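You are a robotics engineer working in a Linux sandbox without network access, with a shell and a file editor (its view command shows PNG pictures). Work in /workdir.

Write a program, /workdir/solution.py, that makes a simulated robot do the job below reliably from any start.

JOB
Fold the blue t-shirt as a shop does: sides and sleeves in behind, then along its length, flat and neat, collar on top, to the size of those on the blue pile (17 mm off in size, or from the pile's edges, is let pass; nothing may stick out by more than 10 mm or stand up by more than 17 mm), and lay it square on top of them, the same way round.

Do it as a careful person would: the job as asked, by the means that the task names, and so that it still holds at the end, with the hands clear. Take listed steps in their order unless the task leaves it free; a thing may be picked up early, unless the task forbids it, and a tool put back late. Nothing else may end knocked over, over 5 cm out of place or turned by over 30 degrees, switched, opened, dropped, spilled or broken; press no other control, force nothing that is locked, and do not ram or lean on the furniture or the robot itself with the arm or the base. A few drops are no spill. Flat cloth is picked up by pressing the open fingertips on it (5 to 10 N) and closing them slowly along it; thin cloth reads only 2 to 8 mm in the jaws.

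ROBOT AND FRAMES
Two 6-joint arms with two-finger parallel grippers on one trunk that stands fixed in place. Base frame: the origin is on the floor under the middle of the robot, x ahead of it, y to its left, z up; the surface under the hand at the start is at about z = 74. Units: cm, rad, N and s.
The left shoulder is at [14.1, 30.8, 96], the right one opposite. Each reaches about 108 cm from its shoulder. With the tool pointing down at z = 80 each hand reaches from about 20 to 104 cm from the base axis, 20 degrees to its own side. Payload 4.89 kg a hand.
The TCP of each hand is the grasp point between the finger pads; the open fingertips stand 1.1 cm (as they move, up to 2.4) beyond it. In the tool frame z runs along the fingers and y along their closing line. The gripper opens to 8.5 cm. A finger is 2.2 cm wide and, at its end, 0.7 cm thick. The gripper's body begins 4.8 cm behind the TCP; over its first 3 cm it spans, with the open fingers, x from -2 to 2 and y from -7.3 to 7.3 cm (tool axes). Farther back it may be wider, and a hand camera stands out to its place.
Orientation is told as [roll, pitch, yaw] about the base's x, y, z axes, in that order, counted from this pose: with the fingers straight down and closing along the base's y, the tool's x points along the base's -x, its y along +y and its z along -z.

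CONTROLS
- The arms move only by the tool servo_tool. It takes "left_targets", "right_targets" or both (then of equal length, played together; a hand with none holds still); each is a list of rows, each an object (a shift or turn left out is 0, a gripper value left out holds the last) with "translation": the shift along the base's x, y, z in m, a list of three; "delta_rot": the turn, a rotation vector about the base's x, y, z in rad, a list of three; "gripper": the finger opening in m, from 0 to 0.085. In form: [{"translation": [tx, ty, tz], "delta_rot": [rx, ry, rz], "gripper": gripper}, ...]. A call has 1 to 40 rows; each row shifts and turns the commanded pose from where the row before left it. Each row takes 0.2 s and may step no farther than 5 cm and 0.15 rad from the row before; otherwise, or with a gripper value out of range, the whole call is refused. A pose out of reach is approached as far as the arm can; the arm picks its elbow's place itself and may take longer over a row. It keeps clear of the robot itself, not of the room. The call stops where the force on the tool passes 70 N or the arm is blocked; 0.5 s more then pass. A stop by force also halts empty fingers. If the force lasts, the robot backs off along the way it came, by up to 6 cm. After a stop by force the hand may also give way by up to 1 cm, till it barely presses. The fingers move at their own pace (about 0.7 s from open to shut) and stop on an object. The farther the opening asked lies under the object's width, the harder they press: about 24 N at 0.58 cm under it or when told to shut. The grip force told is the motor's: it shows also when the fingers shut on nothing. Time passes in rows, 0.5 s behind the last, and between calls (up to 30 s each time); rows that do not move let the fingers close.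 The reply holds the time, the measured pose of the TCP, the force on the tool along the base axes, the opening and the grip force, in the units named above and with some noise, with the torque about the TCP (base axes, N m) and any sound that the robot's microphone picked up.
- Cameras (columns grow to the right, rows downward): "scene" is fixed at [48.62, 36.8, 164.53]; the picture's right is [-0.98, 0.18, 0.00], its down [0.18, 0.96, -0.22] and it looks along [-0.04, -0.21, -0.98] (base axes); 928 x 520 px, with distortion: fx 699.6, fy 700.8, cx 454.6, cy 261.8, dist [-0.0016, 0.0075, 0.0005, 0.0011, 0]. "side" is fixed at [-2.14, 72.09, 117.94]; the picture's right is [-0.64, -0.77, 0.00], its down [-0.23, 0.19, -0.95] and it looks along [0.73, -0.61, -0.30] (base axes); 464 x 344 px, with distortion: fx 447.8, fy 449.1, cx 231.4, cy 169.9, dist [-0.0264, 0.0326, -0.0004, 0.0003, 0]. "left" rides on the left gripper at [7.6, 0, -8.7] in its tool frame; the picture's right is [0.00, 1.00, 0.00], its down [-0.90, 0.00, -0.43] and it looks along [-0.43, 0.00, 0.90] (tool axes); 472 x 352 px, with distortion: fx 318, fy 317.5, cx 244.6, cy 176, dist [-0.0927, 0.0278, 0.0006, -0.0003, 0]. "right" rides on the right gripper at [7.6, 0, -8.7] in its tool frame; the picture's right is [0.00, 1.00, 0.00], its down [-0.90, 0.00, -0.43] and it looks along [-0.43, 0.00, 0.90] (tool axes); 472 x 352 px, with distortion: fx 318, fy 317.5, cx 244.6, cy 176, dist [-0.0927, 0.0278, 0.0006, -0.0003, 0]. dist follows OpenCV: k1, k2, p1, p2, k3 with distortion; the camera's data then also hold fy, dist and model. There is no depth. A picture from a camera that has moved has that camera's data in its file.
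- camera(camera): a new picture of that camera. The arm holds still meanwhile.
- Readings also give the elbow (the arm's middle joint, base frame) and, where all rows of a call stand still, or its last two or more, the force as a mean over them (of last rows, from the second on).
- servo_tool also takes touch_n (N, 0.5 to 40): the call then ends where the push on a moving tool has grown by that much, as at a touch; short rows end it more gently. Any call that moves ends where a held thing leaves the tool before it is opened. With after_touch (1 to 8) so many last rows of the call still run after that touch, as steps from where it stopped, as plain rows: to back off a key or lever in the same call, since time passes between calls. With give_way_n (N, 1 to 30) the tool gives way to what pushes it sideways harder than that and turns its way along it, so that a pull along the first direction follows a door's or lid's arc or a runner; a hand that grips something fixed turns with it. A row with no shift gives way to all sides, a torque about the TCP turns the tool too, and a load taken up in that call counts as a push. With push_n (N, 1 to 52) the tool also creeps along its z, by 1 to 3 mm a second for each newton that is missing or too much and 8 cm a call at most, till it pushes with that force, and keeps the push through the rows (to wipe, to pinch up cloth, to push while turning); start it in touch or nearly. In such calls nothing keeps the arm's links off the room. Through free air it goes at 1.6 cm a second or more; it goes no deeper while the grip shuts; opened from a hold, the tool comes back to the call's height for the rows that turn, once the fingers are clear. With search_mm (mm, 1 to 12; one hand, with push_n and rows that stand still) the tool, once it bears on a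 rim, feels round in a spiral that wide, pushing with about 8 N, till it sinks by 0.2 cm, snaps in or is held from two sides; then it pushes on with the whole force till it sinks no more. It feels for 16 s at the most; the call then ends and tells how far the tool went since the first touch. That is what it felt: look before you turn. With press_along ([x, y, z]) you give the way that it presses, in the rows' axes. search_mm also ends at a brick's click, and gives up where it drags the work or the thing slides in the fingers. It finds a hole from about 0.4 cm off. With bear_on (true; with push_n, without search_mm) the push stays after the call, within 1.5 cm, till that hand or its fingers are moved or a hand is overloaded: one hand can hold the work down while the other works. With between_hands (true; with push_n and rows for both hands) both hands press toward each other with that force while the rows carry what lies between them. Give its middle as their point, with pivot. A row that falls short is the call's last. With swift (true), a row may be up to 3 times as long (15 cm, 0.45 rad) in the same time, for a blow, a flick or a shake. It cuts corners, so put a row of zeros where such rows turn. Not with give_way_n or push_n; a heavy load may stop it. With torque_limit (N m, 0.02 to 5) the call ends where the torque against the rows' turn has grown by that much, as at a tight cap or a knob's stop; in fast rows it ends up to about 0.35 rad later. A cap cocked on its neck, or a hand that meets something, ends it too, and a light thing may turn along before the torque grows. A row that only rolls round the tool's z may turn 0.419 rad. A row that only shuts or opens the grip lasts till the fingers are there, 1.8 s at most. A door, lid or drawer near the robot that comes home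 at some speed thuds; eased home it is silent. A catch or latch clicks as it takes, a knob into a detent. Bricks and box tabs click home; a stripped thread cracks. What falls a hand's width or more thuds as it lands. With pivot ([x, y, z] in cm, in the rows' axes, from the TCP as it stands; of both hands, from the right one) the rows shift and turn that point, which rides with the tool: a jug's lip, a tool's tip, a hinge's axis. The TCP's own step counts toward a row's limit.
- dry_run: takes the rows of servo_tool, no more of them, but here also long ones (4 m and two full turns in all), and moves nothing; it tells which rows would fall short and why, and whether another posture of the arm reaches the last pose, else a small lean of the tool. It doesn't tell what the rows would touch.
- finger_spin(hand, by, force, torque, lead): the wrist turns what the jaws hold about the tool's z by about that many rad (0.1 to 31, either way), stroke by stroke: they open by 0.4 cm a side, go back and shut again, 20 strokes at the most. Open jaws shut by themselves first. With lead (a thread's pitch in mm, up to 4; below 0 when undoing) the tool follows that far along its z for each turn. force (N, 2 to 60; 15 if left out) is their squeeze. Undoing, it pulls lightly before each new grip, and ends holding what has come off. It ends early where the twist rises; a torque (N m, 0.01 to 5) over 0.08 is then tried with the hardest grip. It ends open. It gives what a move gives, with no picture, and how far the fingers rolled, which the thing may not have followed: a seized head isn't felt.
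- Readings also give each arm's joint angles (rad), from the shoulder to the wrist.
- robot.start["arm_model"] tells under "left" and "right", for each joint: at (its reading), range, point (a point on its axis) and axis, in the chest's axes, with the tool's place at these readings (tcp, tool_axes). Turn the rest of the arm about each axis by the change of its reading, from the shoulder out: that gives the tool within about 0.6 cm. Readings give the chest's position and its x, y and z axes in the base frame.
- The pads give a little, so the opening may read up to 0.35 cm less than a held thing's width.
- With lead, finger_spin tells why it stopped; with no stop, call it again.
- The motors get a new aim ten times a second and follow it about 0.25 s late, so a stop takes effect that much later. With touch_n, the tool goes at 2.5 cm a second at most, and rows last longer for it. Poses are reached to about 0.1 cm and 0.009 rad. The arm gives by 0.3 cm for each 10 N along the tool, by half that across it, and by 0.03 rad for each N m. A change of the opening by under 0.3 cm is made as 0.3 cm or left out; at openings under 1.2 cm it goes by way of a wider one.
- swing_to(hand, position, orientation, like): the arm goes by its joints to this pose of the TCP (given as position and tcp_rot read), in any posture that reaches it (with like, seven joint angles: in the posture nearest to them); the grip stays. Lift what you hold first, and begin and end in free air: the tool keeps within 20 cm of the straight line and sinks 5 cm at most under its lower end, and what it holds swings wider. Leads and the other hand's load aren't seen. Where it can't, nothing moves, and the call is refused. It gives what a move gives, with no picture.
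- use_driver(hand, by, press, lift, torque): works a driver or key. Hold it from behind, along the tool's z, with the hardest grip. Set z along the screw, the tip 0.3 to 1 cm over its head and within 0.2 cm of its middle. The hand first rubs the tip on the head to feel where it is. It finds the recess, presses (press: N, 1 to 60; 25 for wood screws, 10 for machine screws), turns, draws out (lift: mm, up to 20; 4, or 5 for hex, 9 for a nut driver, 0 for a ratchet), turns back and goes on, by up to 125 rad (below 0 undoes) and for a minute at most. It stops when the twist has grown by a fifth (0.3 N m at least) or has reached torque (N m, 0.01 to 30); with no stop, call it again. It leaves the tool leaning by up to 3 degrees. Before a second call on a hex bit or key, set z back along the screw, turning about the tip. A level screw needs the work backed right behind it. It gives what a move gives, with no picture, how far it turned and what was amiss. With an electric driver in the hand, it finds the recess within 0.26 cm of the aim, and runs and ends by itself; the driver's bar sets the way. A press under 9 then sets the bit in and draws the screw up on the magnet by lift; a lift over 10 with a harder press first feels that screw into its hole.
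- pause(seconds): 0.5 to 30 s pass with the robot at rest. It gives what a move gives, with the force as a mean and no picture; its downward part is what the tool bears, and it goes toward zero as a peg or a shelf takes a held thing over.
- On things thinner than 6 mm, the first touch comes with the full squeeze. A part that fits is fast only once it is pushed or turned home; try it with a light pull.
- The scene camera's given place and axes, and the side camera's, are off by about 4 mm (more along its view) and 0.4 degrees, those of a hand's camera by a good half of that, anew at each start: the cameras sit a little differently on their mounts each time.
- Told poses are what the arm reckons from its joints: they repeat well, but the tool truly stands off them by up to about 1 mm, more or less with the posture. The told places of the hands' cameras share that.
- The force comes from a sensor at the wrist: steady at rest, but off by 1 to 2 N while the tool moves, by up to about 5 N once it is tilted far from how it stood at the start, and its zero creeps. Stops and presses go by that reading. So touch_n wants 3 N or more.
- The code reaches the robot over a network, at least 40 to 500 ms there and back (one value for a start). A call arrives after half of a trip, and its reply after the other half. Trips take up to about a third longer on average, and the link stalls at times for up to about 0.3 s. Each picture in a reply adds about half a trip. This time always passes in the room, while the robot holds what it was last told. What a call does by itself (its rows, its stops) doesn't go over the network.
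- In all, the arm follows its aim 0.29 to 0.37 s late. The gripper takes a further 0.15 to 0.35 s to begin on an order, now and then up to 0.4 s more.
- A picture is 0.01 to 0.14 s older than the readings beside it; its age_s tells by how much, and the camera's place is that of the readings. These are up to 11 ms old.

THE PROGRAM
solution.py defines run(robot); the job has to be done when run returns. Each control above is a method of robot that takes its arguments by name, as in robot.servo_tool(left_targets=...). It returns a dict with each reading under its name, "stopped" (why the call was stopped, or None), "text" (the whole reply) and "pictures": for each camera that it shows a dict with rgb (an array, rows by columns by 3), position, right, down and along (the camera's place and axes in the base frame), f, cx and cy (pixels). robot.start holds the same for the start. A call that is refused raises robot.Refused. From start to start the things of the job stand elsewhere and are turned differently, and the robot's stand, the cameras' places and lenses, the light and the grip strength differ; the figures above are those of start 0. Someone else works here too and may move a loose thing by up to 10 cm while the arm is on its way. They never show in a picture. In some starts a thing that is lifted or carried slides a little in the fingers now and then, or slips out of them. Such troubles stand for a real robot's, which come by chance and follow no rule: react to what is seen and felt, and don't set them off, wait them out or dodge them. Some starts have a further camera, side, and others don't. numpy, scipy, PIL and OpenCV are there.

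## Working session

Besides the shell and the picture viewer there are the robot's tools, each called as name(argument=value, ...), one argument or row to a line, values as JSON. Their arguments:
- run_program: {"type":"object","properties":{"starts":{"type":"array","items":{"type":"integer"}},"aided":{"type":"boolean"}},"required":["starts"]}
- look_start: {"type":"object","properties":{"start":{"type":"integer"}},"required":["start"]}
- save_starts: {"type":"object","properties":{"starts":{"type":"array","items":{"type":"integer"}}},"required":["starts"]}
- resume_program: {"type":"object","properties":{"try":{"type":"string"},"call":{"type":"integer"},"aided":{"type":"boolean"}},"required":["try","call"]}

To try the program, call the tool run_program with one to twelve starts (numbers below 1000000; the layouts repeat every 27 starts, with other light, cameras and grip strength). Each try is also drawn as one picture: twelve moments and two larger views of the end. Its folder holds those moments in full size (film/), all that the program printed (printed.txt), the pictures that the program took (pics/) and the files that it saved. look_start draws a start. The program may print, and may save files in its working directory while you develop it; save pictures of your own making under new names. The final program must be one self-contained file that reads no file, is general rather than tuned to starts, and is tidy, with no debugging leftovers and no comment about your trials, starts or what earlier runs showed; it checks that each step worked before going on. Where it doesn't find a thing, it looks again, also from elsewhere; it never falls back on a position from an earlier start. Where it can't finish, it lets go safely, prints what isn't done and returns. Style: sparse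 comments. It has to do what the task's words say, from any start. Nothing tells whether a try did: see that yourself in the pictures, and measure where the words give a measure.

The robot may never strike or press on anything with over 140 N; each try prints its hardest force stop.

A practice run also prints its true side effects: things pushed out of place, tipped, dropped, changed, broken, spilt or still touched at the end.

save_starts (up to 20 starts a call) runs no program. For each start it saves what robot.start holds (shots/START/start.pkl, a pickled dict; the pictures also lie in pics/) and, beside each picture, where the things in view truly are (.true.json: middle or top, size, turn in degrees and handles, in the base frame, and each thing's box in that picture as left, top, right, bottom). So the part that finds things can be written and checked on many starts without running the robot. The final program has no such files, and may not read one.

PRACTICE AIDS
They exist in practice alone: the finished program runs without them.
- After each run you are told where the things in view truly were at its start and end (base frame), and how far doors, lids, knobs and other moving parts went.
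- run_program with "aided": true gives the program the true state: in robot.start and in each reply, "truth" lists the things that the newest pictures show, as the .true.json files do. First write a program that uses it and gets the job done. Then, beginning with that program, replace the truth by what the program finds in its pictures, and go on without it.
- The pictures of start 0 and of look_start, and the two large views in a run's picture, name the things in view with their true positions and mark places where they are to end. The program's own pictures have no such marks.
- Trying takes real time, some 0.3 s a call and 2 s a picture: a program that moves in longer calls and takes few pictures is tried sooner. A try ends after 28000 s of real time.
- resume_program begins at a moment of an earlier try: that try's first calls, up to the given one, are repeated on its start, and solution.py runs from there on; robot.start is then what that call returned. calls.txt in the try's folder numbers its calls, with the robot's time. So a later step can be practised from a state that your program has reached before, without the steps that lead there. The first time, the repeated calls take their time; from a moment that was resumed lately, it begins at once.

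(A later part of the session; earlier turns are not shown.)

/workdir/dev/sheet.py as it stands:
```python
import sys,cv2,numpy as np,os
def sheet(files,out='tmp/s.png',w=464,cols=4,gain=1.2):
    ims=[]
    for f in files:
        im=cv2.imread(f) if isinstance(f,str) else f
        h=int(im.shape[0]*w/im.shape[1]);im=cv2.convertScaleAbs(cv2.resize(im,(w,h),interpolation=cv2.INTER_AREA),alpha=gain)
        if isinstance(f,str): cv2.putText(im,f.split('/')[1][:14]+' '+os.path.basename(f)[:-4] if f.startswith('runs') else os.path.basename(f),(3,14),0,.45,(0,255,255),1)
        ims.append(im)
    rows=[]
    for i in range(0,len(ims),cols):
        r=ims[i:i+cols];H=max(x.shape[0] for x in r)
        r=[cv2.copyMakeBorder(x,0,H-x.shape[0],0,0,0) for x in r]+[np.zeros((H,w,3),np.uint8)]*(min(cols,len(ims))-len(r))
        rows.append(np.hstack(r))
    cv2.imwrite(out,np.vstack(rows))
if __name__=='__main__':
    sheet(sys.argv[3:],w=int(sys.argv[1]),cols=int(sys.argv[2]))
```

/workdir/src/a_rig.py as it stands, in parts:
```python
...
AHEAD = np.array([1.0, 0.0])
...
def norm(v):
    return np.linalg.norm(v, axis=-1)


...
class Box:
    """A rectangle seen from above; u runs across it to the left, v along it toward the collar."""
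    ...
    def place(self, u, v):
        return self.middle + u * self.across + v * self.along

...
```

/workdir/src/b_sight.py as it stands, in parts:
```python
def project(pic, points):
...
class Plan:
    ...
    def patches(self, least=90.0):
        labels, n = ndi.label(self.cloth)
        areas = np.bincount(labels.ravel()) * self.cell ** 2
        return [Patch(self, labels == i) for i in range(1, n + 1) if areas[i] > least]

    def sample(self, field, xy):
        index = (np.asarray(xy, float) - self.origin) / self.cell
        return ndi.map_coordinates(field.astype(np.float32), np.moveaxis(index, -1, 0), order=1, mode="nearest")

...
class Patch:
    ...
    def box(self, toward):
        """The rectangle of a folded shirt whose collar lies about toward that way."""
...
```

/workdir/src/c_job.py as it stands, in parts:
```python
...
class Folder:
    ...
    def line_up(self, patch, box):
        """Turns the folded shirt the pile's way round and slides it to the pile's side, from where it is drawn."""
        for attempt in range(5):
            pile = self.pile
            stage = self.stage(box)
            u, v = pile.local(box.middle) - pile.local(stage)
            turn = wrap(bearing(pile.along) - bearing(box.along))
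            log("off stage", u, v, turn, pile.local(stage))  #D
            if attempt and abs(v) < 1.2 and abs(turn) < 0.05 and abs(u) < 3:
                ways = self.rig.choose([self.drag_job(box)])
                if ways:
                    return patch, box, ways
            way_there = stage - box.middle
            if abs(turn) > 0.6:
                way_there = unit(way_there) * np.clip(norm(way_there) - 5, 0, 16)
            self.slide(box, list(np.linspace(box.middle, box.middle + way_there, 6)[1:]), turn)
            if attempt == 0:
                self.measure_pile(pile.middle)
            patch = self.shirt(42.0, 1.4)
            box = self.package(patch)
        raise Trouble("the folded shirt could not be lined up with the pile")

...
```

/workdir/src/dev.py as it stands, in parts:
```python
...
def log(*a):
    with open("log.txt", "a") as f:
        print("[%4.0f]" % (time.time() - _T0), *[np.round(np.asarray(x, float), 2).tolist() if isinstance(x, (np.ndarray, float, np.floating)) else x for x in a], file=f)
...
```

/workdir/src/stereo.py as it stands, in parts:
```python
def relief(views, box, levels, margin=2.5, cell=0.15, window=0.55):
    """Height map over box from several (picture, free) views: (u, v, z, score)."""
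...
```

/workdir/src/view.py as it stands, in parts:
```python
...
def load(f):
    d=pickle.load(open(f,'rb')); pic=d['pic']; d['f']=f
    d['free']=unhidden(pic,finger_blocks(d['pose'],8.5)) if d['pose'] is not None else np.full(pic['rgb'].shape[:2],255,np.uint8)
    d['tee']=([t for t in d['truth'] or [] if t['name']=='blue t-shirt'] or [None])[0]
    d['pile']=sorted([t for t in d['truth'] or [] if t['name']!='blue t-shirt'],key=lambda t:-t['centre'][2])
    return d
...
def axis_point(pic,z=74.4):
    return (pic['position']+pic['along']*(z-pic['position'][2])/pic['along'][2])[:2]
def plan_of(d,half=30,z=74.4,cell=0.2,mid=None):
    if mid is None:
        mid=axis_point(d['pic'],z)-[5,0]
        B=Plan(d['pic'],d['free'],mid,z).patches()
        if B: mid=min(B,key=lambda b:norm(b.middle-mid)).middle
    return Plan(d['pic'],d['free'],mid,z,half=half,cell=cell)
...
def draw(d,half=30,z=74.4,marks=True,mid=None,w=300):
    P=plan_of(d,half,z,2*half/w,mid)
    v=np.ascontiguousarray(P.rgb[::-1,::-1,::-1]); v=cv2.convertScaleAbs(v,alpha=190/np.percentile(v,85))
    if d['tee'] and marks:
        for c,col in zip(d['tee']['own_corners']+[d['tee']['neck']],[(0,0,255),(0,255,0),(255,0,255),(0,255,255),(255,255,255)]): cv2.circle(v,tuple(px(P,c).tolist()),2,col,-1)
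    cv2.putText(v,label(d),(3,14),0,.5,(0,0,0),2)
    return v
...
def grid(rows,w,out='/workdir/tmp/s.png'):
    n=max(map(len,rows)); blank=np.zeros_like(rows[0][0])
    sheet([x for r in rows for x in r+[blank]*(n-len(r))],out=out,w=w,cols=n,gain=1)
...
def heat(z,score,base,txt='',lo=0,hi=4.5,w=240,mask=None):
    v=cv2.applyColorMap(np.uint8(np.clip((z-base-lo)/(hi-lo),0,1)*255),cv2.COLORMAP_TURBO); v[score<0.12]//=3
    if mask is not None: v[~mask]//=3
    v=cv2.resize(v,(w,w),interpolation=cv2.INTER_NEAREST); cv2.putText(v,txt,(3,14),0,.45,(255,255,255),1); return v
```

```bash
cd /workdir; cat >> src/view.py <<'E'
def allpics(run):
    return [load(f) for f in sorted(glob.glob(f'/workdir/runs/{run}/p[0-9]*.pkl'))]
def stage_pics(run):
    D=allpics(run); plain=[d for d in D if not d.get('tag') and 'unmoved' not in d['by']]
    by=lambda n:[d for d in plain if n in d['by'] and 'measure_pile' not in d['by']]
    return D,by
def relief_of(D,tag,n=-1):
    V=[d for d in D if d.get('tag')==tag]
    if not V: return None
    groups=[[V[0]]]
    for d in V[1:]:
        if int(d['f'][-7:-4])-int(groups[-1][-1]['f'][-7:-4])>3: groups.append([])
        groups[-1].append(d)
    V=groups[n]; f=V[0]['f'][:-4]+'.rel'
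    if os.path.exists(f): return pickle.load(open(f,'rb'))
    base=80.2 if tag=='check' else 74.0
    d=V[0]; P=plan_of(d,30,base+1.5); p=min(P.patches(),key=lambda b:norm(b.middle-P.xy[150,150]))
    if p.motif is not None: b=p.box(p.middle-p.motif)
    else: b=Box(axis_point(d['pic'],76)-[3.7,0],AHEAD)
    size=b.width,b.length; b.width=b.length=23
    u,v,z,sc=relief([(x['pic'],x['free']) for x in V],b,np.arange(base-1.5,base+6.5,.1),cell=.15,window=.45)
    pts=np.dstack([b.place(u[...,None],v[...,None]),z]); uv=project(d['pic'],pts).astype(np.float32)
    rgb=cv2.remap(d['pic']['rgb'],uv[...,0],uv[...,1],cv2.INTER_LINEAR)
    eye=P.eye; flat=eye[:2]+(pts[...,:2]-eye[:2])*((P.z-eye[2])/(z-eye[2]))[...,None]
    m=(P.sample(ndi.binary_erosion(p.mask,iterations=2),flat)>.5)&(z>base+.2)
    R=dict(u=u,v=v,z=z-base,sc=sc,m=m,rgb=rgb,top=d['tee']['top_z']-base if d['tee'] else 0,box=b,size=size,d=d['f'])
    pickle.dump({k:x for k,x in R.items() if k!='box'},open(f,'wb')); return R
def heat_of(R,w=240):
    if R is None: return np.zeros((w,w,3),np.uint8)
    z=R['z'][R['m']]
    return heat(R['z'],R['sc'],0,'med %.1f p99 %.1f T %.1f'%(np.median(z),np.percentile(z,99),R['top']),w=w,mask=R['m'])
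E
cat > tmp/a1.py <<'E'
import sys; sys.path.insert(0,'/workdir/src')
from view import *
run=sys.argv[1]; S=list(map(int,sys.argv[2:])); rows=[]; w=210
for s in S:
    D,by=stage_pics(f'{run}_start{s}'); z=np.zeros((w,w,3),np.uint8)
    T=lambda tag:[d for d in D if d.get('tag')==tag]
    row=[draw(by('spread')[-1],27,w=w,marks=False),draw(by('fold_sides')[-1],23,w=w,marks=False) if by('fold_sides') else z,heat_of(relief_of(D,'fold_sides'),w)]
    for tag,zz in (('fold_length',75.5),('line_up',75.5),('check',81.7)):
        row+=[draw(T(tag)[0],15,zz,w=w,marks=False) if T(tag) else z,heat_of(relief_of(D,tag),w)]
    rows.append(row)
for k in range(0,len(rows),6): grid(rows[k:k+6],w,f'/workdir/tmp/s{k//6+1}.png')
E
time python3 tmp/a1.py 015 4 0 3 6 9 13 2 15 11 8 25 23
```

```text
real	0m57.553s
user	0m55.962s
sys	0m1.258s
```

View /workdir/tmp/s1.png

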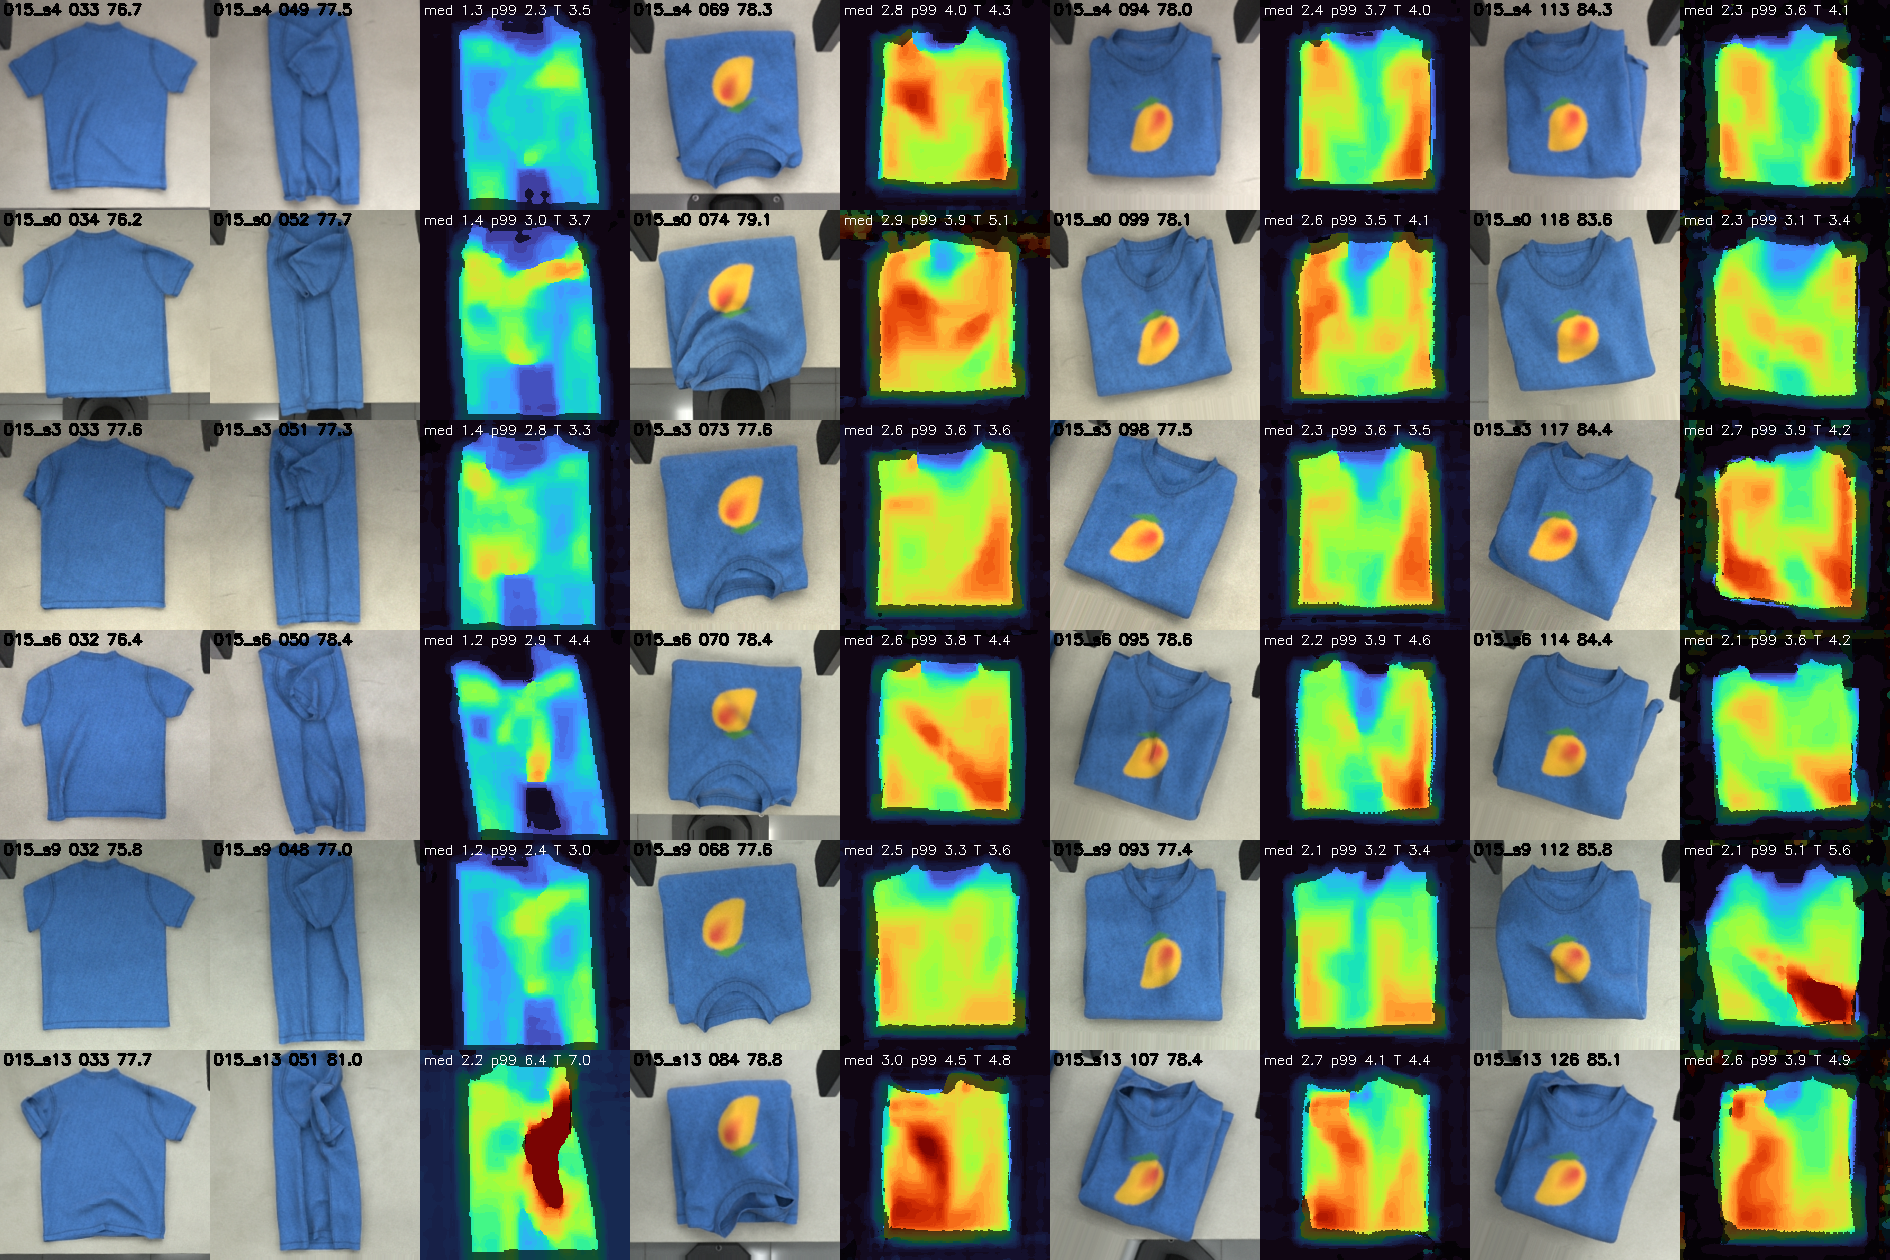

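View /workdir/tmp/s2.png

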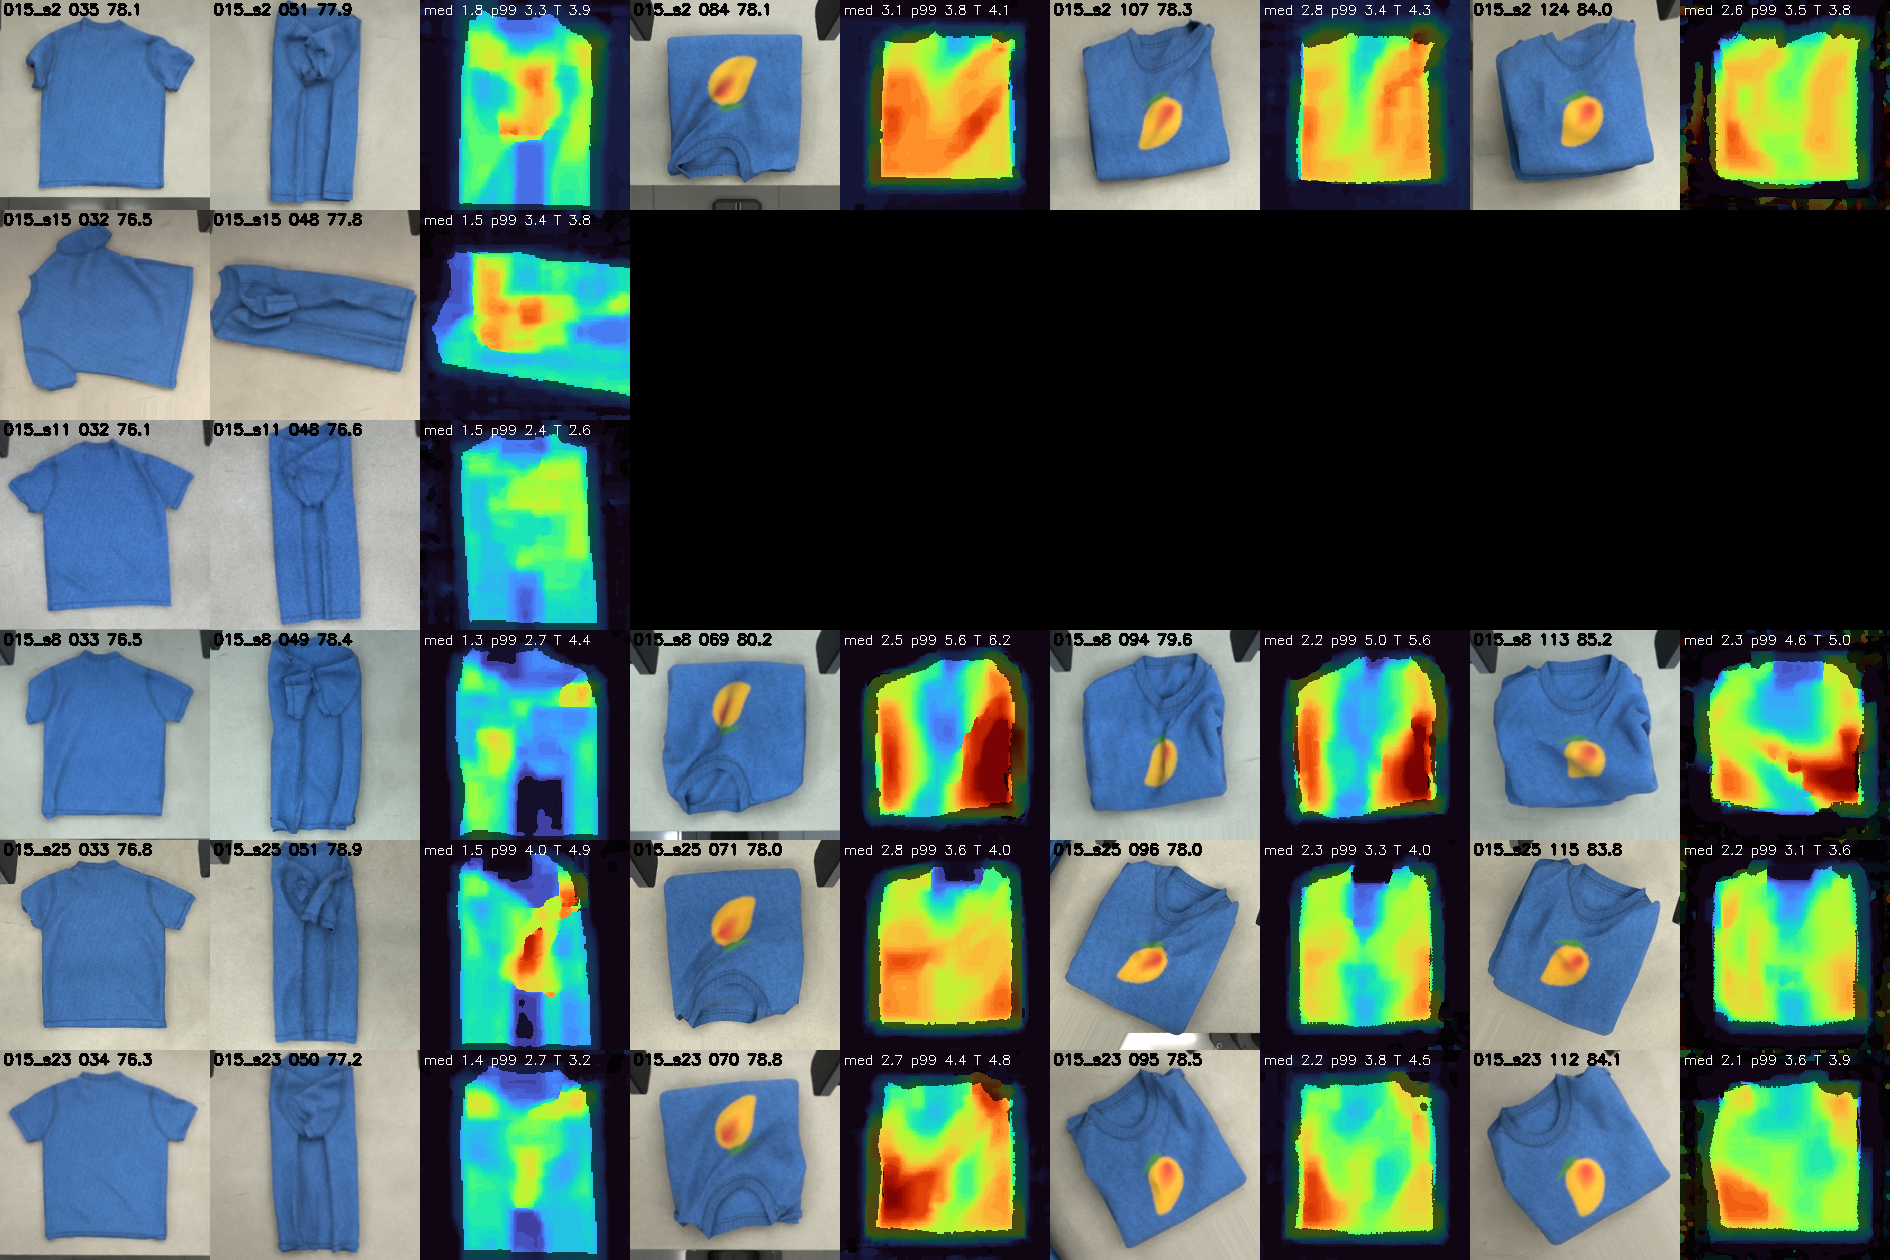

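```bash
cd /workdir; for s in 4 0 3 6 9 13 2 15 11 8 25 23; do echo "== $s"; grep -v "^\[....\] #" runs/015_start$s/log.txt | grep -v "changed\|relief\|survey\|edge, spot\|slide\|first crease\|pile \[" | cut -c8- | tr '\n' '|' | sed 's/package/P/g; s/beyond/b/g; s/off stage/os/g'; echo; done
```

```text
== 4
layout 4 (3.1, 0, 2.5, (1.0, 1.5), 2.0, (0.3, 0.3), 4, 5, 0)|spread 0 331.92 [] None|span 27.74|spread 1 1216.52 [0.91, 0.82, 0.8] None|flat? 29.37 42.31 [0.81, 0.86, 0.9, 1.0, 0.95, 0.9] [21.3, 20.94] 1216.52|span 25.79|spread 2 1381.28 [0.95, 0.83, 0.79] None|flat? 30.22 42.27 [0.89, 0.94, 0.99, 1.0, 0.96, 0.92] [24.43, 23.57] 1381.28|b 1 [5.96, 15.59]|b 1 [-2.44, 0.19]|b -1 [4.76, 13.0]|b -1 [-1.34, -0.32]|strip [65.1, -0.02] 4.71 18.09 42.44|P [51.29, -0.94] -174.38 18.3 21.76 [0.16, -3.98] 0.91|os -21.31 -16.69 3.05 [-26.95, -0.0]|P [60.29, 11.2] -1.34 18.61 21.99 [0.24, -4.13] 0.91|os -9.16 -7.24 0.02 [-27.06, -0.0]|P [67.2, 19.94] -0.18 18.8 21.8 [0.39, -4.01] 0.91|os -0.29 -0.39 -0.0 [-27.15, -0.0]|P [68.11, 46.61] 1.21 19.7 22.15 [1.15, -4.05] 0.87|
== 0
layout 0 (2.0, 1, 1.8, (1.0, 1.5), 0, (0.3, 0.3), 4, 5, 2.0)|spread 0 337.28 [] None|span 28.75|spread 1 1238.84 [0.92, 0.81, 0.8] None|flat? 30.19 42.04 [0.83, 0.86, 0.9, 0.99, 0.95, 0.88] [20.61, 22.18] 1238.84|span 30.14|spread 2 1399.72 [0.94, 0.81, 0.77] None|flat? 31.48 43.45 [0.91, 0.97, 1.01, 1.01, 0.99, 0.94] [20.36, 23.71] 1399.72|b 1 [7.2, 11.07]|b 1 [-0.79, -0.54]|b -1 [6.55, 13.9]|b -1 [0.09, 0.02]|strip [48.78, 3.89] 4.71 18.88 44.15|P [36.13, 2.36] -174.43 19.2 21.56 [-0.09, -4.14] 0.93|os -45.07 -23.88 -3.12 [-27.83, -0.0]|P [40.71, 16.87] 5.71 19.1 21.71 [0.0, -4.06] 0.94|os -31.25 -17.55 0.02 [-27.78, 0.0]|P [54.31, 49.92] 7.59 19.17 21.95 [-0.03, -4.17] 0.93|os -0.03 -0.08 -0.01 [-27.81,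 0.0]|P [50.96, 77.45] 10.68 19.77 21.83 [0.2, -3.87] 0.91|
== 3
layout 3 (2.0, 0, 1.8, (0, 0), 2.0, (0.2, 0.2), 4, 3.5, 0)|spread 0 342.08 [] None|span 28.81|spread 1 1205.2 [0.94, 0.83, 0.82] None|flat? 29.65 42.5 [0.83, 0.87, 0.92, 1.0, 0.96, 0.87] [19.39, 20.51] 1205.2|span 29.36|spread 2 1396.08 [0.97, 0.77, 0.75] None|flat? 31.6 43.66 [0.93, 0.97, 1.01, 1.02, 1.0, 0.95] [20.43, 22.75] 1396.08|b 1 [6.93, 10.34]|b 1 [-0.3, 1.12]|b -1 [7.18, 14.62]|b -1 [0.26, 0.09]|strip [56.59, 1.78] 2.25 18.82 44.2|P [42.79, 1.55] -174.71 18.91 22.78 [1.11, -3.85] 0.91|os -36.74 13.12 2.63 [-27.82, -0.0]|P [43.91, 17.44] -23.74 18.73 22.66 [0.93, -3.72] 0.93|os -21.91 7.55 -0.0 [-27.73, 0.0]|P [45.75, 40.45] -22.88 18.79 22.57 [1.0, -3.73] 0.92|os -0.09 -0.1 -0.02 [-27.76, 0.0]|P [57.63, 65.39] -20.9 19.74 22.09 [1.65, -3.74] 0.89|
== 6
layout 6 (3.1, 1, 2.5, (0.7, 1.1), 1.5, (0.5, 0.5), 4, 3.5, 2.0)|spread 0 338.68 [] None|span 28.75|spread 1 1263.72 [0.94, 0.79, 0.79] None|flat? 29.63 42.95 [0.84, 0.89, 0.93, 1.01, 0.97, 0.92] [20.82, 20.68] 1263.72|span 26.92|spread 2 1369.6 [0.98, 0.79, 0.74] None|flat? 30.26 42.82 [0.9, 0.95, 1.0, 1.0, 0.98, 0.94] [20.72, 23.4] 1369.6|b 1 [6.38, 10.83]|b 1 [-2.48, -0.23]|b -1 [5.41, 13.39]|b -1 [-2.61, -3.45]|strip [60.38, -3.3] 9.52 18.09 42.93|P [45.85, -6.88] 178.14 18.62 21.01 [-0.15, -3.83] 0.94|os -16.7 -0.76 2.88 [-27.09, -0.0]|P [49.9, 3.69] -19.79 19.0 21.42 [-0.1, -4.08] 0.93|os -5.18 0.0 0.05 [-27.31, -0.0]|P [51.36, 8.42] -16.52 19.21 21.34 [-0.07, -4.06] 0.93|os -0.12 -0.0 -0.01 [-27.42, -0.0]|P [59.69, 34.54] -18.68 20.06 21.27 [0.36, -3.88] 0.89|
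== 9
layout 9 (2.0, 1, 2.5, (1.0, 1.5), 0, (0.5, 0.35), 4, 5, 1.5)|spread 0 334.84 [] None|span 28.6|spread 1 1236.6 [0.93, 0.82, 0.82] None|flat? 29.52 42.55 [0.84, 0.89, 0.92, 1.0, 0.95, 0.9] [19.45, 21.14] 1236.6|span 30.13|spread 2 1427.32 [0.95, 0.83, 0.79] None|flat? 32.04 43.19 [0.92, 0.97, 1.02, 1.02, 0.99, 0.95] [19.77, 23.66] 1427.32|b 1 [7.47, 10.79]|b 1 [-1.62, -0.89]|b -1 [5.64, 14.22]|b -1 [0.67, 0.05]|strip [56.09, -0.06] 4.1 18.76 43.93|P [42.05, -0.96] -174.74 19.71 22.75 [-1.2, -3.54] 0.92|os -57.7 -1.25 3.0 [-27.63, -0.0]|P [42.87, 14.44] -0.88 19.61 23.07 [-1.06, -3.61] 0.92|os -42.27 -1.57 -0.03 [-27.62, -0.0]|P [46.45, 56.46] -2.35 19.72 23.01 [-1.08, -3.52] 0.92|os -0.07 -0.0 -0.01 [-27.68, 0.0]|P [47.82, 84.84] 3.13 21.52 22.33 [0.59, -3.06] 0.88|
== 13
layout 13 (2.0, 0, 1.8, (0.7, 1.1), 2.0, (0.3, 0.3), 8, 6.5, 0)|spread 0 339.12 [] None|span 27.23|spread 1 1196.24 [0.94, 0.84, 0.82] None|flat? 30.03 42.42 [0.82, 0.87, 0.92, 1.0, 0.94, 0.87] [17.79, 20.9] 1196.24|span 27.59|spread 2 1397.52 [0.96, 0.74, 0.74] None|flat? 31.41 42.98 [0.91, 0.96, 1.0, 1.01, 0.97, 0.92] [20.49, 23.92] 1397.52|b 1 [6.66, 11.27]|b 1 [-0.66, -0.84]|b -1 [6.59, 14.11]|b -1 [-0.07, -3.36]|strip [73.98, -7.27] 5.45 17.7 44.43|strip [73.94, -6.93] 4.97 17.39 43.21|P [61.18, -8.39] -176.73 18.05 22.06 [0.84, -5.1] 0.91|os -15.25 3.81 2.75 [-27.3, 0.0]|P [62.45, 2.56] -25.55 18.0 21.56 [-0.01, -4.97] 0.91|os -4.51 1.49 0.11 [-27.28, -0.0]|P [62.44, 6.85] -19.38 17.69 21.69 [0.25, -5.02] 0.92|os -0.62 0.05 -0.0 [-27.13, 0.0]|P [71.66, 32.91] -19.18 18.86 21.71 [0.17, -4.82] 0.93|
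== 2
layout 2 (3.1, 1, 1.8, (1.0, 1.5), 1.5, (0.3, 0.3), 4, 5, 0)|spread 0 330.4 [] None|span 28.02|spread 1 1248.96 [0.95, 0.82, 0.79] None|flat? 30.18 42.42 [0.84, 0.89, 0.93, 1.0, 0.96, 0.9] [19.8, 21.04] 1248.96|span 28.95|spread 2 1380.32 [0.96, 0.8, 0.76] None|flat? 31.62 43.01 [0.92, 0.96, 1.0, 1.0, 0.98, 0.94] [19.81, 22.98] 1380.32|b 1 [7.02, 11.16]|b 1 [0.38, -0.07]|b -1 [7.48, 12.92]|b -1 [0.56, 0.81]|strip [78.24, -0.06] -2.04 18.72 43.42|strip [77.72, 0.17] -2.38 18.62 41.78|P [65.78, 0.66] -179.76 18.8 20.99 [-0.4, -4.09] 0.95|os -7.84 -30.4 -3.01 [-27.69, -0.0]|P [81.0, 6.7] 6.87 18.47 21.23 [-0.42, -3.61] 0.91|os -4.14 -14.39 0.01 [-27.48, -0.0]|P [94.64, 12.68] 7.8 18.61 21.1 [-0.65, -3.11] 0.92|os 0.12 -0.09 -0.01 [-27.55, -0.0]|P [90.68, 40.23] 9.3 20.09 21.49 [-0.82, -2.91] 0.92|
== 15
layout 15 (2.0, 1, 2.5, (1.3, 1.9), 2.0, (0.5, 0.5), 8, 6.5, 2.0)|spread 0 338.88 [] None|span 28.72|spread 1 1215.96 [0.82, 0.81, 0.78] None|span 34.73|spread 2 1376.64 [0.93, 0.76, 0.74] None|flat? 31.03 42.8 [0.88, 0.95, 0.97, 1.01, 0.98, 0.94] [22.19, 22.53] 1376.64|b 1 [6.88, 13.35]|b 1 [0.46, -0.28]|b -1 [7.11, 11.22]|b -1 [0.25, -1.46]|strip [61.55, -17.22] 80.85 17.87 43.62|
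== 11
layout 11 (2.0, 1, 1.8, (1.3, 1.9), 1.5, (0.2, 0.2), 8, 5, 2.0)|spread 0 336.24 [] None|span 27.4|spread 1 1234.4 [0.91, 0.83, 0.82] None|flat? 29.86 42.89 [0.82, 0.87, 0.91, 1.01, 0.95, 0.89] [20.77, 20.98] 1234.4|span 30.03|spread 2 1403.56 [0.98, 0.82, 0.75] None|flat? 31.66 42.71 [0.91, 0.95, 1.0, 1.0, 0.97, 0.93] [24.06, 23.23] 1403.56|b 1 [7.11, 15.08]|b 1 [0.8, 0.96]|b -1 [7.99, 15.36]|b -1 [-0.16, -0.59]|strip [61.15, 1.95] 3.87 18.05 43.27|strip [60.99, 2.24] 3.43 18.04 41.65|strip [49.57, 1.87] 9.34 18.25 20.21|
== 8
layout 8 (3.1, 0, 1.8, (0.7, 1.1), 0, (0.7, 0.7), 4, 3.5, 1.5)|spread 0 334.12 [] None|span 28.42|spread 1 1138.4 [0.89, 0.84, 0.83] None|flat? 29.0 42.04 [0.76, 0.84, 0.89, 0.99, 0.95, 0.86] [19.84, 20.51] 1138.4|span 25.54|spread 2 1340.12 [0.96, 0.84, 0.75] None|flat? 31.01 41.98 [0.89, 0.92, 0.96, 0.98, 0.96, 0.91] [20.38, 22.28] 1340.12|b 1 [6.74, 10.93]|b 1 [-2.61, -3.02]|b -1 [5.37, 10.49]|b -1 [-0.12, -0.41]|strip [56.0, -2.44] -0.23 19.5 42.39|P [43.14, -2.34] 177.04 19.62 21.93 [-1.0, -4.93] 0.9|os -52.84 -8.1 -3.07 [-27.56, 0.0]|P [45.38, 13.62] 0.89 19.41 21.73 [-1.01, -4.73] 0.9|os -37.03 -5.4 0.01 [-27.46, 0.0]|P [49.93, 50.72] 3.08 19.65 21.68 [-0.89, -4.65] 0.89|os 0.08 -0.06 -0.03 [-27.58, 0.0]|P [49.95, 78.51] 7.57 21.5 21.11 [-1.06, -3.97] 0.89|
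== 25
layout 25 (2.0, 0, 2.5, (0.7, 1.1), 2.0, (0.4, 0.3), 4, 5, 0)|spread 0 335.44 [] None|span 28.74|spread 1 1193.16 [0.93, 0.82, 0.82] None|flat? 29.77 42.23 [0.82, 0.87, 0.92, 1.0, 0.95, 0.83] [19.49, 21.04] 1193.16|span 29.06|spread 2 1388.84 [0.96, 0.78, 0.77] None|flat? 31.4 42.7 [0.91, 0.96, 0.99, 0.99, 0.98, 0.94] [21.03, 23.38] 1388.84|b 1 [6.54, 12.1]|b 1 [-3.05, -4.69]|b -1 [6.26, 11.87]|b -1 [0.03, -2.17]|strip [56.22, -2.26] 1.19 18.21 43.56|P [42.8, -1.93] -177.43 19.04 21.92 [-0.17, -3.84] 0.94|os -42.98 25.03 2.67 [-27.39, -0.0]|P [41.22, 13.63] -20.57 18.55 21.95 [-0.19, -3.86] 0.94|os -29.74 17.02 -0.07 [-27.15, -0.0]|P [37.93, 47.53] -26.62 18.71 21.94 [-0.13, -3.84] 0.94|os -0.19 -0.05 0.04 [-27.24, -0.0]|P [49.32, 72.34] -23.65 20.36 21.98 [-0.34, -3.73] 0.93|
== 23
layout 23 (2.0, 1, 1.8, (1.0, 1.5), 2.0, (0.4, 0.4), 3, 4, 2.0)|spread 0 337.92 [] None|span 28.31|spread 1 1163.36 [0.93, 0.84, 0.79] None|flat? 29.65 42.0 [0.82, 0.88, 0.92, 0.99, 0.93, 0.8] [17.65, 20.34] 1163.36|span 28.1|spread 2 1414.2 [0.96, 0.81, 0.78] None|flat? 31.3 42.29 [0.91, 0.95, 1.0, 0.99, 0.96, 0.93] [24.35, 23.46] 1414.2|b 1 [6.54, 15.53]|b 1 [-1.19, 0.41]|b -1 [6.03, 15.09]|b -1 [-0.33, -0.06]|strip [65.15, 0.61] 2.64 18.53 43.15|P [52.88, 0.27] -174.23 19.13 21.38 [0.65, -5.05] 0.92|os -14.85 -37.23 -2.71 [-27.84, 0.0]|P [62.72, 13.51] 30.92 19.3 21.43 [0.69, -4.87] 0.92|os -8.4 -21.88 -0.02 [-27.93, 0.0]|P [77.39, 31.67] 29.66 19.28 21.56 [0.64, -4.85] 0.92|os -0.05 -0.08 0.01 [-27.91, 0.0]|P [63.24, 56.01] 31.25 20.46 20.9 [0.82, -4.95] 0.91|
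```

```bash
cd /workdir; cat > tmp/a2.py <<'E'
import sys,re; 
for s in sys.argv[2:]:
    L=open(f'/workdir/runs/{sys.argv[1]}_start{s}/log.txt').read().split('\n'); out=[]
    for i,l in enumerate(L):
        if ' changed ' in l:
            try:
                g=[re.findall(r"\('([lr])', \[[^\]]*\], ([-\d.]+), \[[^,]*, [^,]*, ([^\]]*)\]",L[i+k]) for k in (1,2,3)]
                out.append(' '.join(f"{h}:{a[2]}/{b[2]}N {b[1]}>{c[1]}" for h,a,b,c in [(x[0][0],*x) for x in zip(*g)]))
            except Exception as e: out.append('?')
    print(s,' | '.join(out))
E
python3 tmp/a2.py 015 4 0 3 6 9 13 2 15 11 8 25 23;  python3 tmp/a2.py 014 0 3 6 9 13 1 8 22
```

```text
4 r:3.6/3.9N 0.23>0.26 l:5.7/5.3N 0.69>0.23 |  | l:1.7/4.8N 0.73>0.26 r:0.5/2.3N 0.36>0.33 |  | r:1.6/3.8N 0.23>0.23 l:0.2/2.9N 0.33>0.26 | l:1.4/5.2N 0.23>0.23 r:0.6/2.7N 0.26>0.26 | l:2.7/3.2N 0.36>0.36 r:0.9/2.9N 0.33>0.26 | l:4.6/-0.2N 8.51>8.51 | l:2.8/-0.1N 8.51>8.51 | l:0.6/8.4N 0.59>0.49
0 r:1.9/2.8N 0.52>0.33 l:5.4/5.5N 0.33>0.3 |  | l:0.0/2.4N 0.15>0.15 r:0.7/1.7N 0.3>0.3 |  | r:0.6/2.9N 0.3>0.22 l:5.7/5.1N 0.3>0.22 | l:0.6/3.1N 0.3>0.3 r:0.3/2.5N 0.22>0.3 | l:2.4/4.8N 0.41>0.41 r:1.2/3.2N 0.37>0.33 | l:3.9/0.3N 8.51>8.51 | l:3.7/0.0N 8.51>8.51 | l:0.5/7.1N 0.78>0.7
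3 r:4.5/5.3N 0.41>0.24 l:3.2/5.3N 0.65>0.35 |  | l:4.4/5.5N 0.19>0.16 r:3.3/3.1N 0.19>0.19 |  | r:0.9/2.7N 0.24>0.24 l:2.2/4.5N 0.19>0.19 | l:1.4/4.8N 0.19>0.19 r:2.3/4.3N 0.19>0.19 | l:1.2/4.7N 0.27>0.27 r:1.4/4.1N 0.27>0.27 | l:3.3/0.2N 8.53>8.53 | l:3.1/0.0N 8.53>8.53 | l:0.8/9.8N 0.57>0.51
6 r:5.8/6.9N 0.31>0.24 l:2.9/4.4N 0.77>0.31 |  | l:2.0/4.6N 0.41>0.41 r:2.9/5.6N 0.31>0.31 |  | r:6.5/6.8N 0.24>0.24 l:2.9/4.6N 0.24>0.24 | l:0.2/2.6N 0.36>0.31 r:1.6/5.0N 0.29>0.29 | l:0.9/3.3N 0.29>0.19 r:2.8/5.1N 0.6>0.31 | l:4.9/0.0N 8.52>8.52 | l:3.8/0.2N 8.52>8.52 | l:0.9/8.2N 0.79>0.77
9 r:5.3/6.6N 0.31>0.31 l:5.9/6.2N 0.82>0.31 |  | l:2.6/5.2N 0.2>0.2 r:1.7/5.0N 0.2>0.17 |  | r:2.2/3.0N 0.24>0.24 l:4.7/4.9N 0.37>0.31 | l:2.1/2.8N 0.24>0.24 r:0.8/4.1N 0.2>0.2 | l:1.9/2.4N 0.44>0.44 r:2.5/2.7N 0.2>0.2 | l:3.8/-0.1N 8.53>8.53 | l:3.6/-0.3N 8.53>8.53 | l:0.6/7.7N 0.68>0.65
13 r:4.3/4.1N 0.29>0.32 l:2.7/3.9N 0.32>0.29 |  | l:0.8/3.4N 0.26>0.26 r:1.8/4.2N 0.29>0.29 |  | l:0.4/2.6N 0.26>0.26 r:3.5/5.5N 0.29>0.29 | l:0.6/2.5N 0.16>0.16 r:0.9/3.1N 0.19>0.19 | l:0.8/0.6N 0.19>4.0 r:-0.4/-0.9N 0.0>4.0 | l:0.6/-0.3N 0.32>0.32 r:0.2/1.5N 0.19>0.19 | l:8.3/0.0N 8.51>8.51 | l:6.9/0.1N 8.51>8.51 | l:0.6/6.8N 0.48>0.45
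2 r:2.2/4.0N 0.28>0.28 l:4.6/4.7N 0.56>0.28 |  | l:3.0/5.3N 0.64>0.56 r:0.9/2.9N 0.44>0.44 |  | r:0.9/2.6N 0.24>0.24 l:4.6/5.7N 0.32>0.32 | l:1.7/3.6N 0.24>0.24 r:0.9/1.9N 0.2>0.2 | l:1.9/3.4N 0.2>4.0 r:0.8/0.8N 0.0>4.0 | l:2.1/4.7N 0.24>0.24 r:1.1/1.7N 0.16>0.16 | l:3.7/-0.6N 8.52>8.52 | l:4.6/0.3N 8.52>8.52 | l:0.3/10.1N 0.68>0.68
15 r:4.3/7.0N 0.29>0.29 l:5.4/5.3N 0.76>0.29 |  | l:2.9/4.4N 0.4>0.4 r:3.5/4.3N 0.4>0.4 |  | r:0.5/6.7N 0.25>0.25 l:4.7/5.4N 0.29>0.29 | r:1.2/3.1N 0.21>0.21 l:2.8/5.6N 0.25>0.25 | l:0.4/0.3N 0.21>0.21 r:1.0/2.4N 0.15>0.0
11 r:4.0/3.8N 0.33>0.33 l:4.9/5.1N 0.55>0.33 |  | l:1.8/6.0N 0.33>0.33 r:0.9/4.6N 0.59>0.24 |  | r:0.8/2.7N 0.15>0.11 l:0.9/3.2N 0.24>0.24 | l:1.4/4.8N 0.35>0.2 r:1.0/2.0N 0.2>0.2 | l:1.7/3.9N 0.29>4.0 r:1.4/3.8N 0.0>4.0 | l:1.4/3.1N 0.35>0.35 r:2.0/2.0N 0.09>0.09 | l:11.4/7.4N 0.29>0.29 r:9.8/6.7N 0.29>0.24
8 r:4.8/4.6N 0.63>0.33 l:3.9/4.3N 0.63>0.26 |  | l:0.7/4.6N 0.36>0.36 r:2.9/5.6N 0.4>0.36 |  | r:3.9/5.2N 0.33>0.26 l:3.1/5.3N 0.36>0.33 | l:2.0/4.0N 0.26>0.26 r:1.9/5.1N 0.26>0.23 | l:0.4/2.1N 0.26>0.26 r:2.6/3.2N 0.23>0.2 | l:3.6/-0.8N 8.51>8.51 | l:3.4/-0.3N 8.51>8.51 | l:-0.6/9.2N 0.76>0.76
25 r:3.7/4.5N 0.28>0.28 l:5.8/5.1N 0.72>0.28 |  | l:2.7/4.9N 0.32>0.32 r:2.0/4.4N 0.24>0.24 |  | r:1.1/3.0N 0.24>0.24 l:6.3/6.7N 0.32>0.32 | l:1.5/3.4N 0.2>0.2 r:0.7/4.7N 0.16>0.16 | l:2.0/4.6N 0.28>0.28 r:2.2/3.2N 0.32>0.32 | l:4.5/-0.4N 8.52>8.52 | l:3.8/-0.3N 8.52>8.52 | l:0.8/12.4N 0.6>0.52
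23 r:3.4/4.7N 0.26>0.26 l:0.9/1.2N 0.26>0.26 |  | l:0.7/4.8N 0.26>0.26 r:0.4/3.0N 0.33>0.33 |  | r:2.2/4.6N 0.23>0.23 l:0.3/2.8N 0.2>0.17 | l:1.9/3.9N 0.23>0.2 r:0.2/2.2N 0.2>0.2 | l:2.2/3.7N 0.33>0.33 r:2.1/2.1N 0.2>0.2 | l:3.3/-0.7N 8.51>8.51 | l:2.9/-0.6N 8.51>8.51 | l:0.1/6.8N 0.69>0.69
0 r:2.3/3.5N 0.48>0.22 l:4.2/4.7N 0.48>0.41 |  | l:1.5/4.5N 0.52>0.48 r:2.1/4.8N 0.55>0.3 |  | r:0.3/4.3N 0.22>0.22 l:0.6/2.3N 0.33>0.33 | l:1.4/2.9N 0.33>0.3 r:0.2/2.5N 0.3>0.3 | l:2.4/4.6N 0.37>0.33 r:1.3/2.1N 0.33>0.33 | l:4.3/0.1N 8.51>8.51 | l:3.1/-0.1N 8.47>8.47 | l:0.5/2.7N 0.37>0.37
3 r:5.8/5.4N 0.24>0.24 l:3.3/5.8N 0.73>0.24 |  | l:3.8/5.2N 0.32>0.27 r:2.2/5.4N 0.32>0.32 |  | l:1.5/5.7N 0.35>0.35 r:0.6/5.0N 0.32>0.32 |  | r:3.5/4.8N 0.24>0.24 l:0.7/3.1N 0.24>0.24 | l:1.8/2.7N 0.19>0.19 r:1.2/3.0N 0.19>0.19 | l:2.3/3.6N 0.32>0.32 r:2.8/3.7N 0.32>0.27 | l:4.3/-0.3N 8.48>8.48 | l:3.9/-0.4N 8.48>8.48 | l:0.0/3.9N 0.35>0.35
6 r:5.2/6.8N 0.29>0.24 l:2.9/4.4N 0.89>0.29 |  | l:0.7/2.9N 0.84>0.31 r:1.9/5.5N 0.31>0.31 |  | l:0.7/3.2N 0.24>0.24 r:3.5/3.9N 0.19>0.19 | l:0.6/3.2N 0.31>0.31 r:1.4/4.8N 0.24>0.19 | l:1.0/2.2N 0.31>0.31 r:2.7/4.7N 0.43>0.41 | l:3.6/0.0N 8.47>8.47 | l:3.4/0.1N 8.47>8.47 | l:0.4/11.7N 0.89>0.96
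9 r:4.9/5.9N 0.27>0.31 l:7.1/4.6N 0.75>0.27 |  | l:2.5/5.1N 0.31>0.31 r:1.3/3.0N 0.27>0.27 |  | r:1.5/3.2N 0.24>0.24 l:3.9/4.7N 0.31>0.31 | l:2.0/2.7N 0.2>0.2 r:0.2/4.0N 0.2>0.17 | l:2.2/4.5N 0.41>0.41 r:2.2/4.5N 0.37>0.37 | l:3.7/0.0N 8.53>8.53 | l:4.1/-0.1N 8.53>8.53 | l:0.3/9.9N 0.75>0.82
13 r:3.4/6.0N 0.32>0.32 l:4.5/4.5N 0.7>0.32 |  | l:1.1/3.9N 0.29>0.29 r:1.5/4.9N 0.29>0.29 |  | l:1.8/3.3N 0.26>0.26 r:4.3/5.6N 0.48>0.45 | l:0.6/2.7N 0.26>0.26 r:1.0/3.1N 0.16>0.16 | l:0.7/2.3N 0.29>3.97 r:2.8/4.3N 0.0>4.0 | l:0.8/0.9N 0.29>0.29 r:2.1/4.0N 0.29>0.29 | l:3.8/-0.6N 8.51>8.51 | l:4.5/-0.5N 8.51>8.51 | l:0.5/3.0N 0.38>0.38
1 l:2.6/-1.7N 8.53>8.53 | r:4.2/4.2N 0.37>0.28 l:3.7/2.7N 0.28>0.31 |  | l:1.2/2.4N 0.37>0.37 r:2.1/5.6N 0.71>0.4 |  | r:3.9/5.0N 0.25>0.25 l:-0.2/0.9N 0.25>0.25 | l:1.3/2.8N 0.25>0.25 r:0.9/4.2N 0.15>0.15 | l:-0.4/2.3N 0.25>0.25 r:2.3/2.6N 0.28>0.28 | l:4.5/-1.8N 8.53>8.53 | l:4.2/-1.5N 8.53>8.53 | l:-1.4/7.8N 0.65>0.53
8 r:3.9/5.9N 0.26>0.26 l:5.2/4.6N 0.63>0.26 |  | l:1.7/5.7N 0.73>0.36 r:2.2/5.3N 0.56>0.53 |  | r:2.5/5.8N 0.26>0.23 l:4.1/4.1N 0.4>0.36 | l:1.3/2.8N 0.23>0.23 r:1.7/2.9N 0.26>0.26 | l:0.8/4.4N 0.33>0.33 r:1.8/3.7N 0.2>0.2 | l:4.3/0.0N 8.51>8.51 | l:3.7/-0.5N 8.51>8.51 | l:0.4/5.7N 0.43>0.4
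22 r:3.2/4.1N 0.28>0.28 l:6.9/4.8N 0.28>0.28 |  | l:1.3/5.0N 0.28>0.28 r:2.6/3.9N 0.28>0.28 |  | r:2.2/5.9N 0.32>0.32 l:4.5/4.2N 0.4>0.4 | l:1.5/5.6N 0.24>0.24 r:2.2/5.3N 0.16>0.16 | l:1.5/3.3N 0.36>0.36 r:2.4/4.6N 0.24>0.2 | l:4.4/-1.1N 8.52>8.52 | l:4.6/-0.9N 8.52>8.52 | l:-0.2/2.7N 0.44>0.44
```

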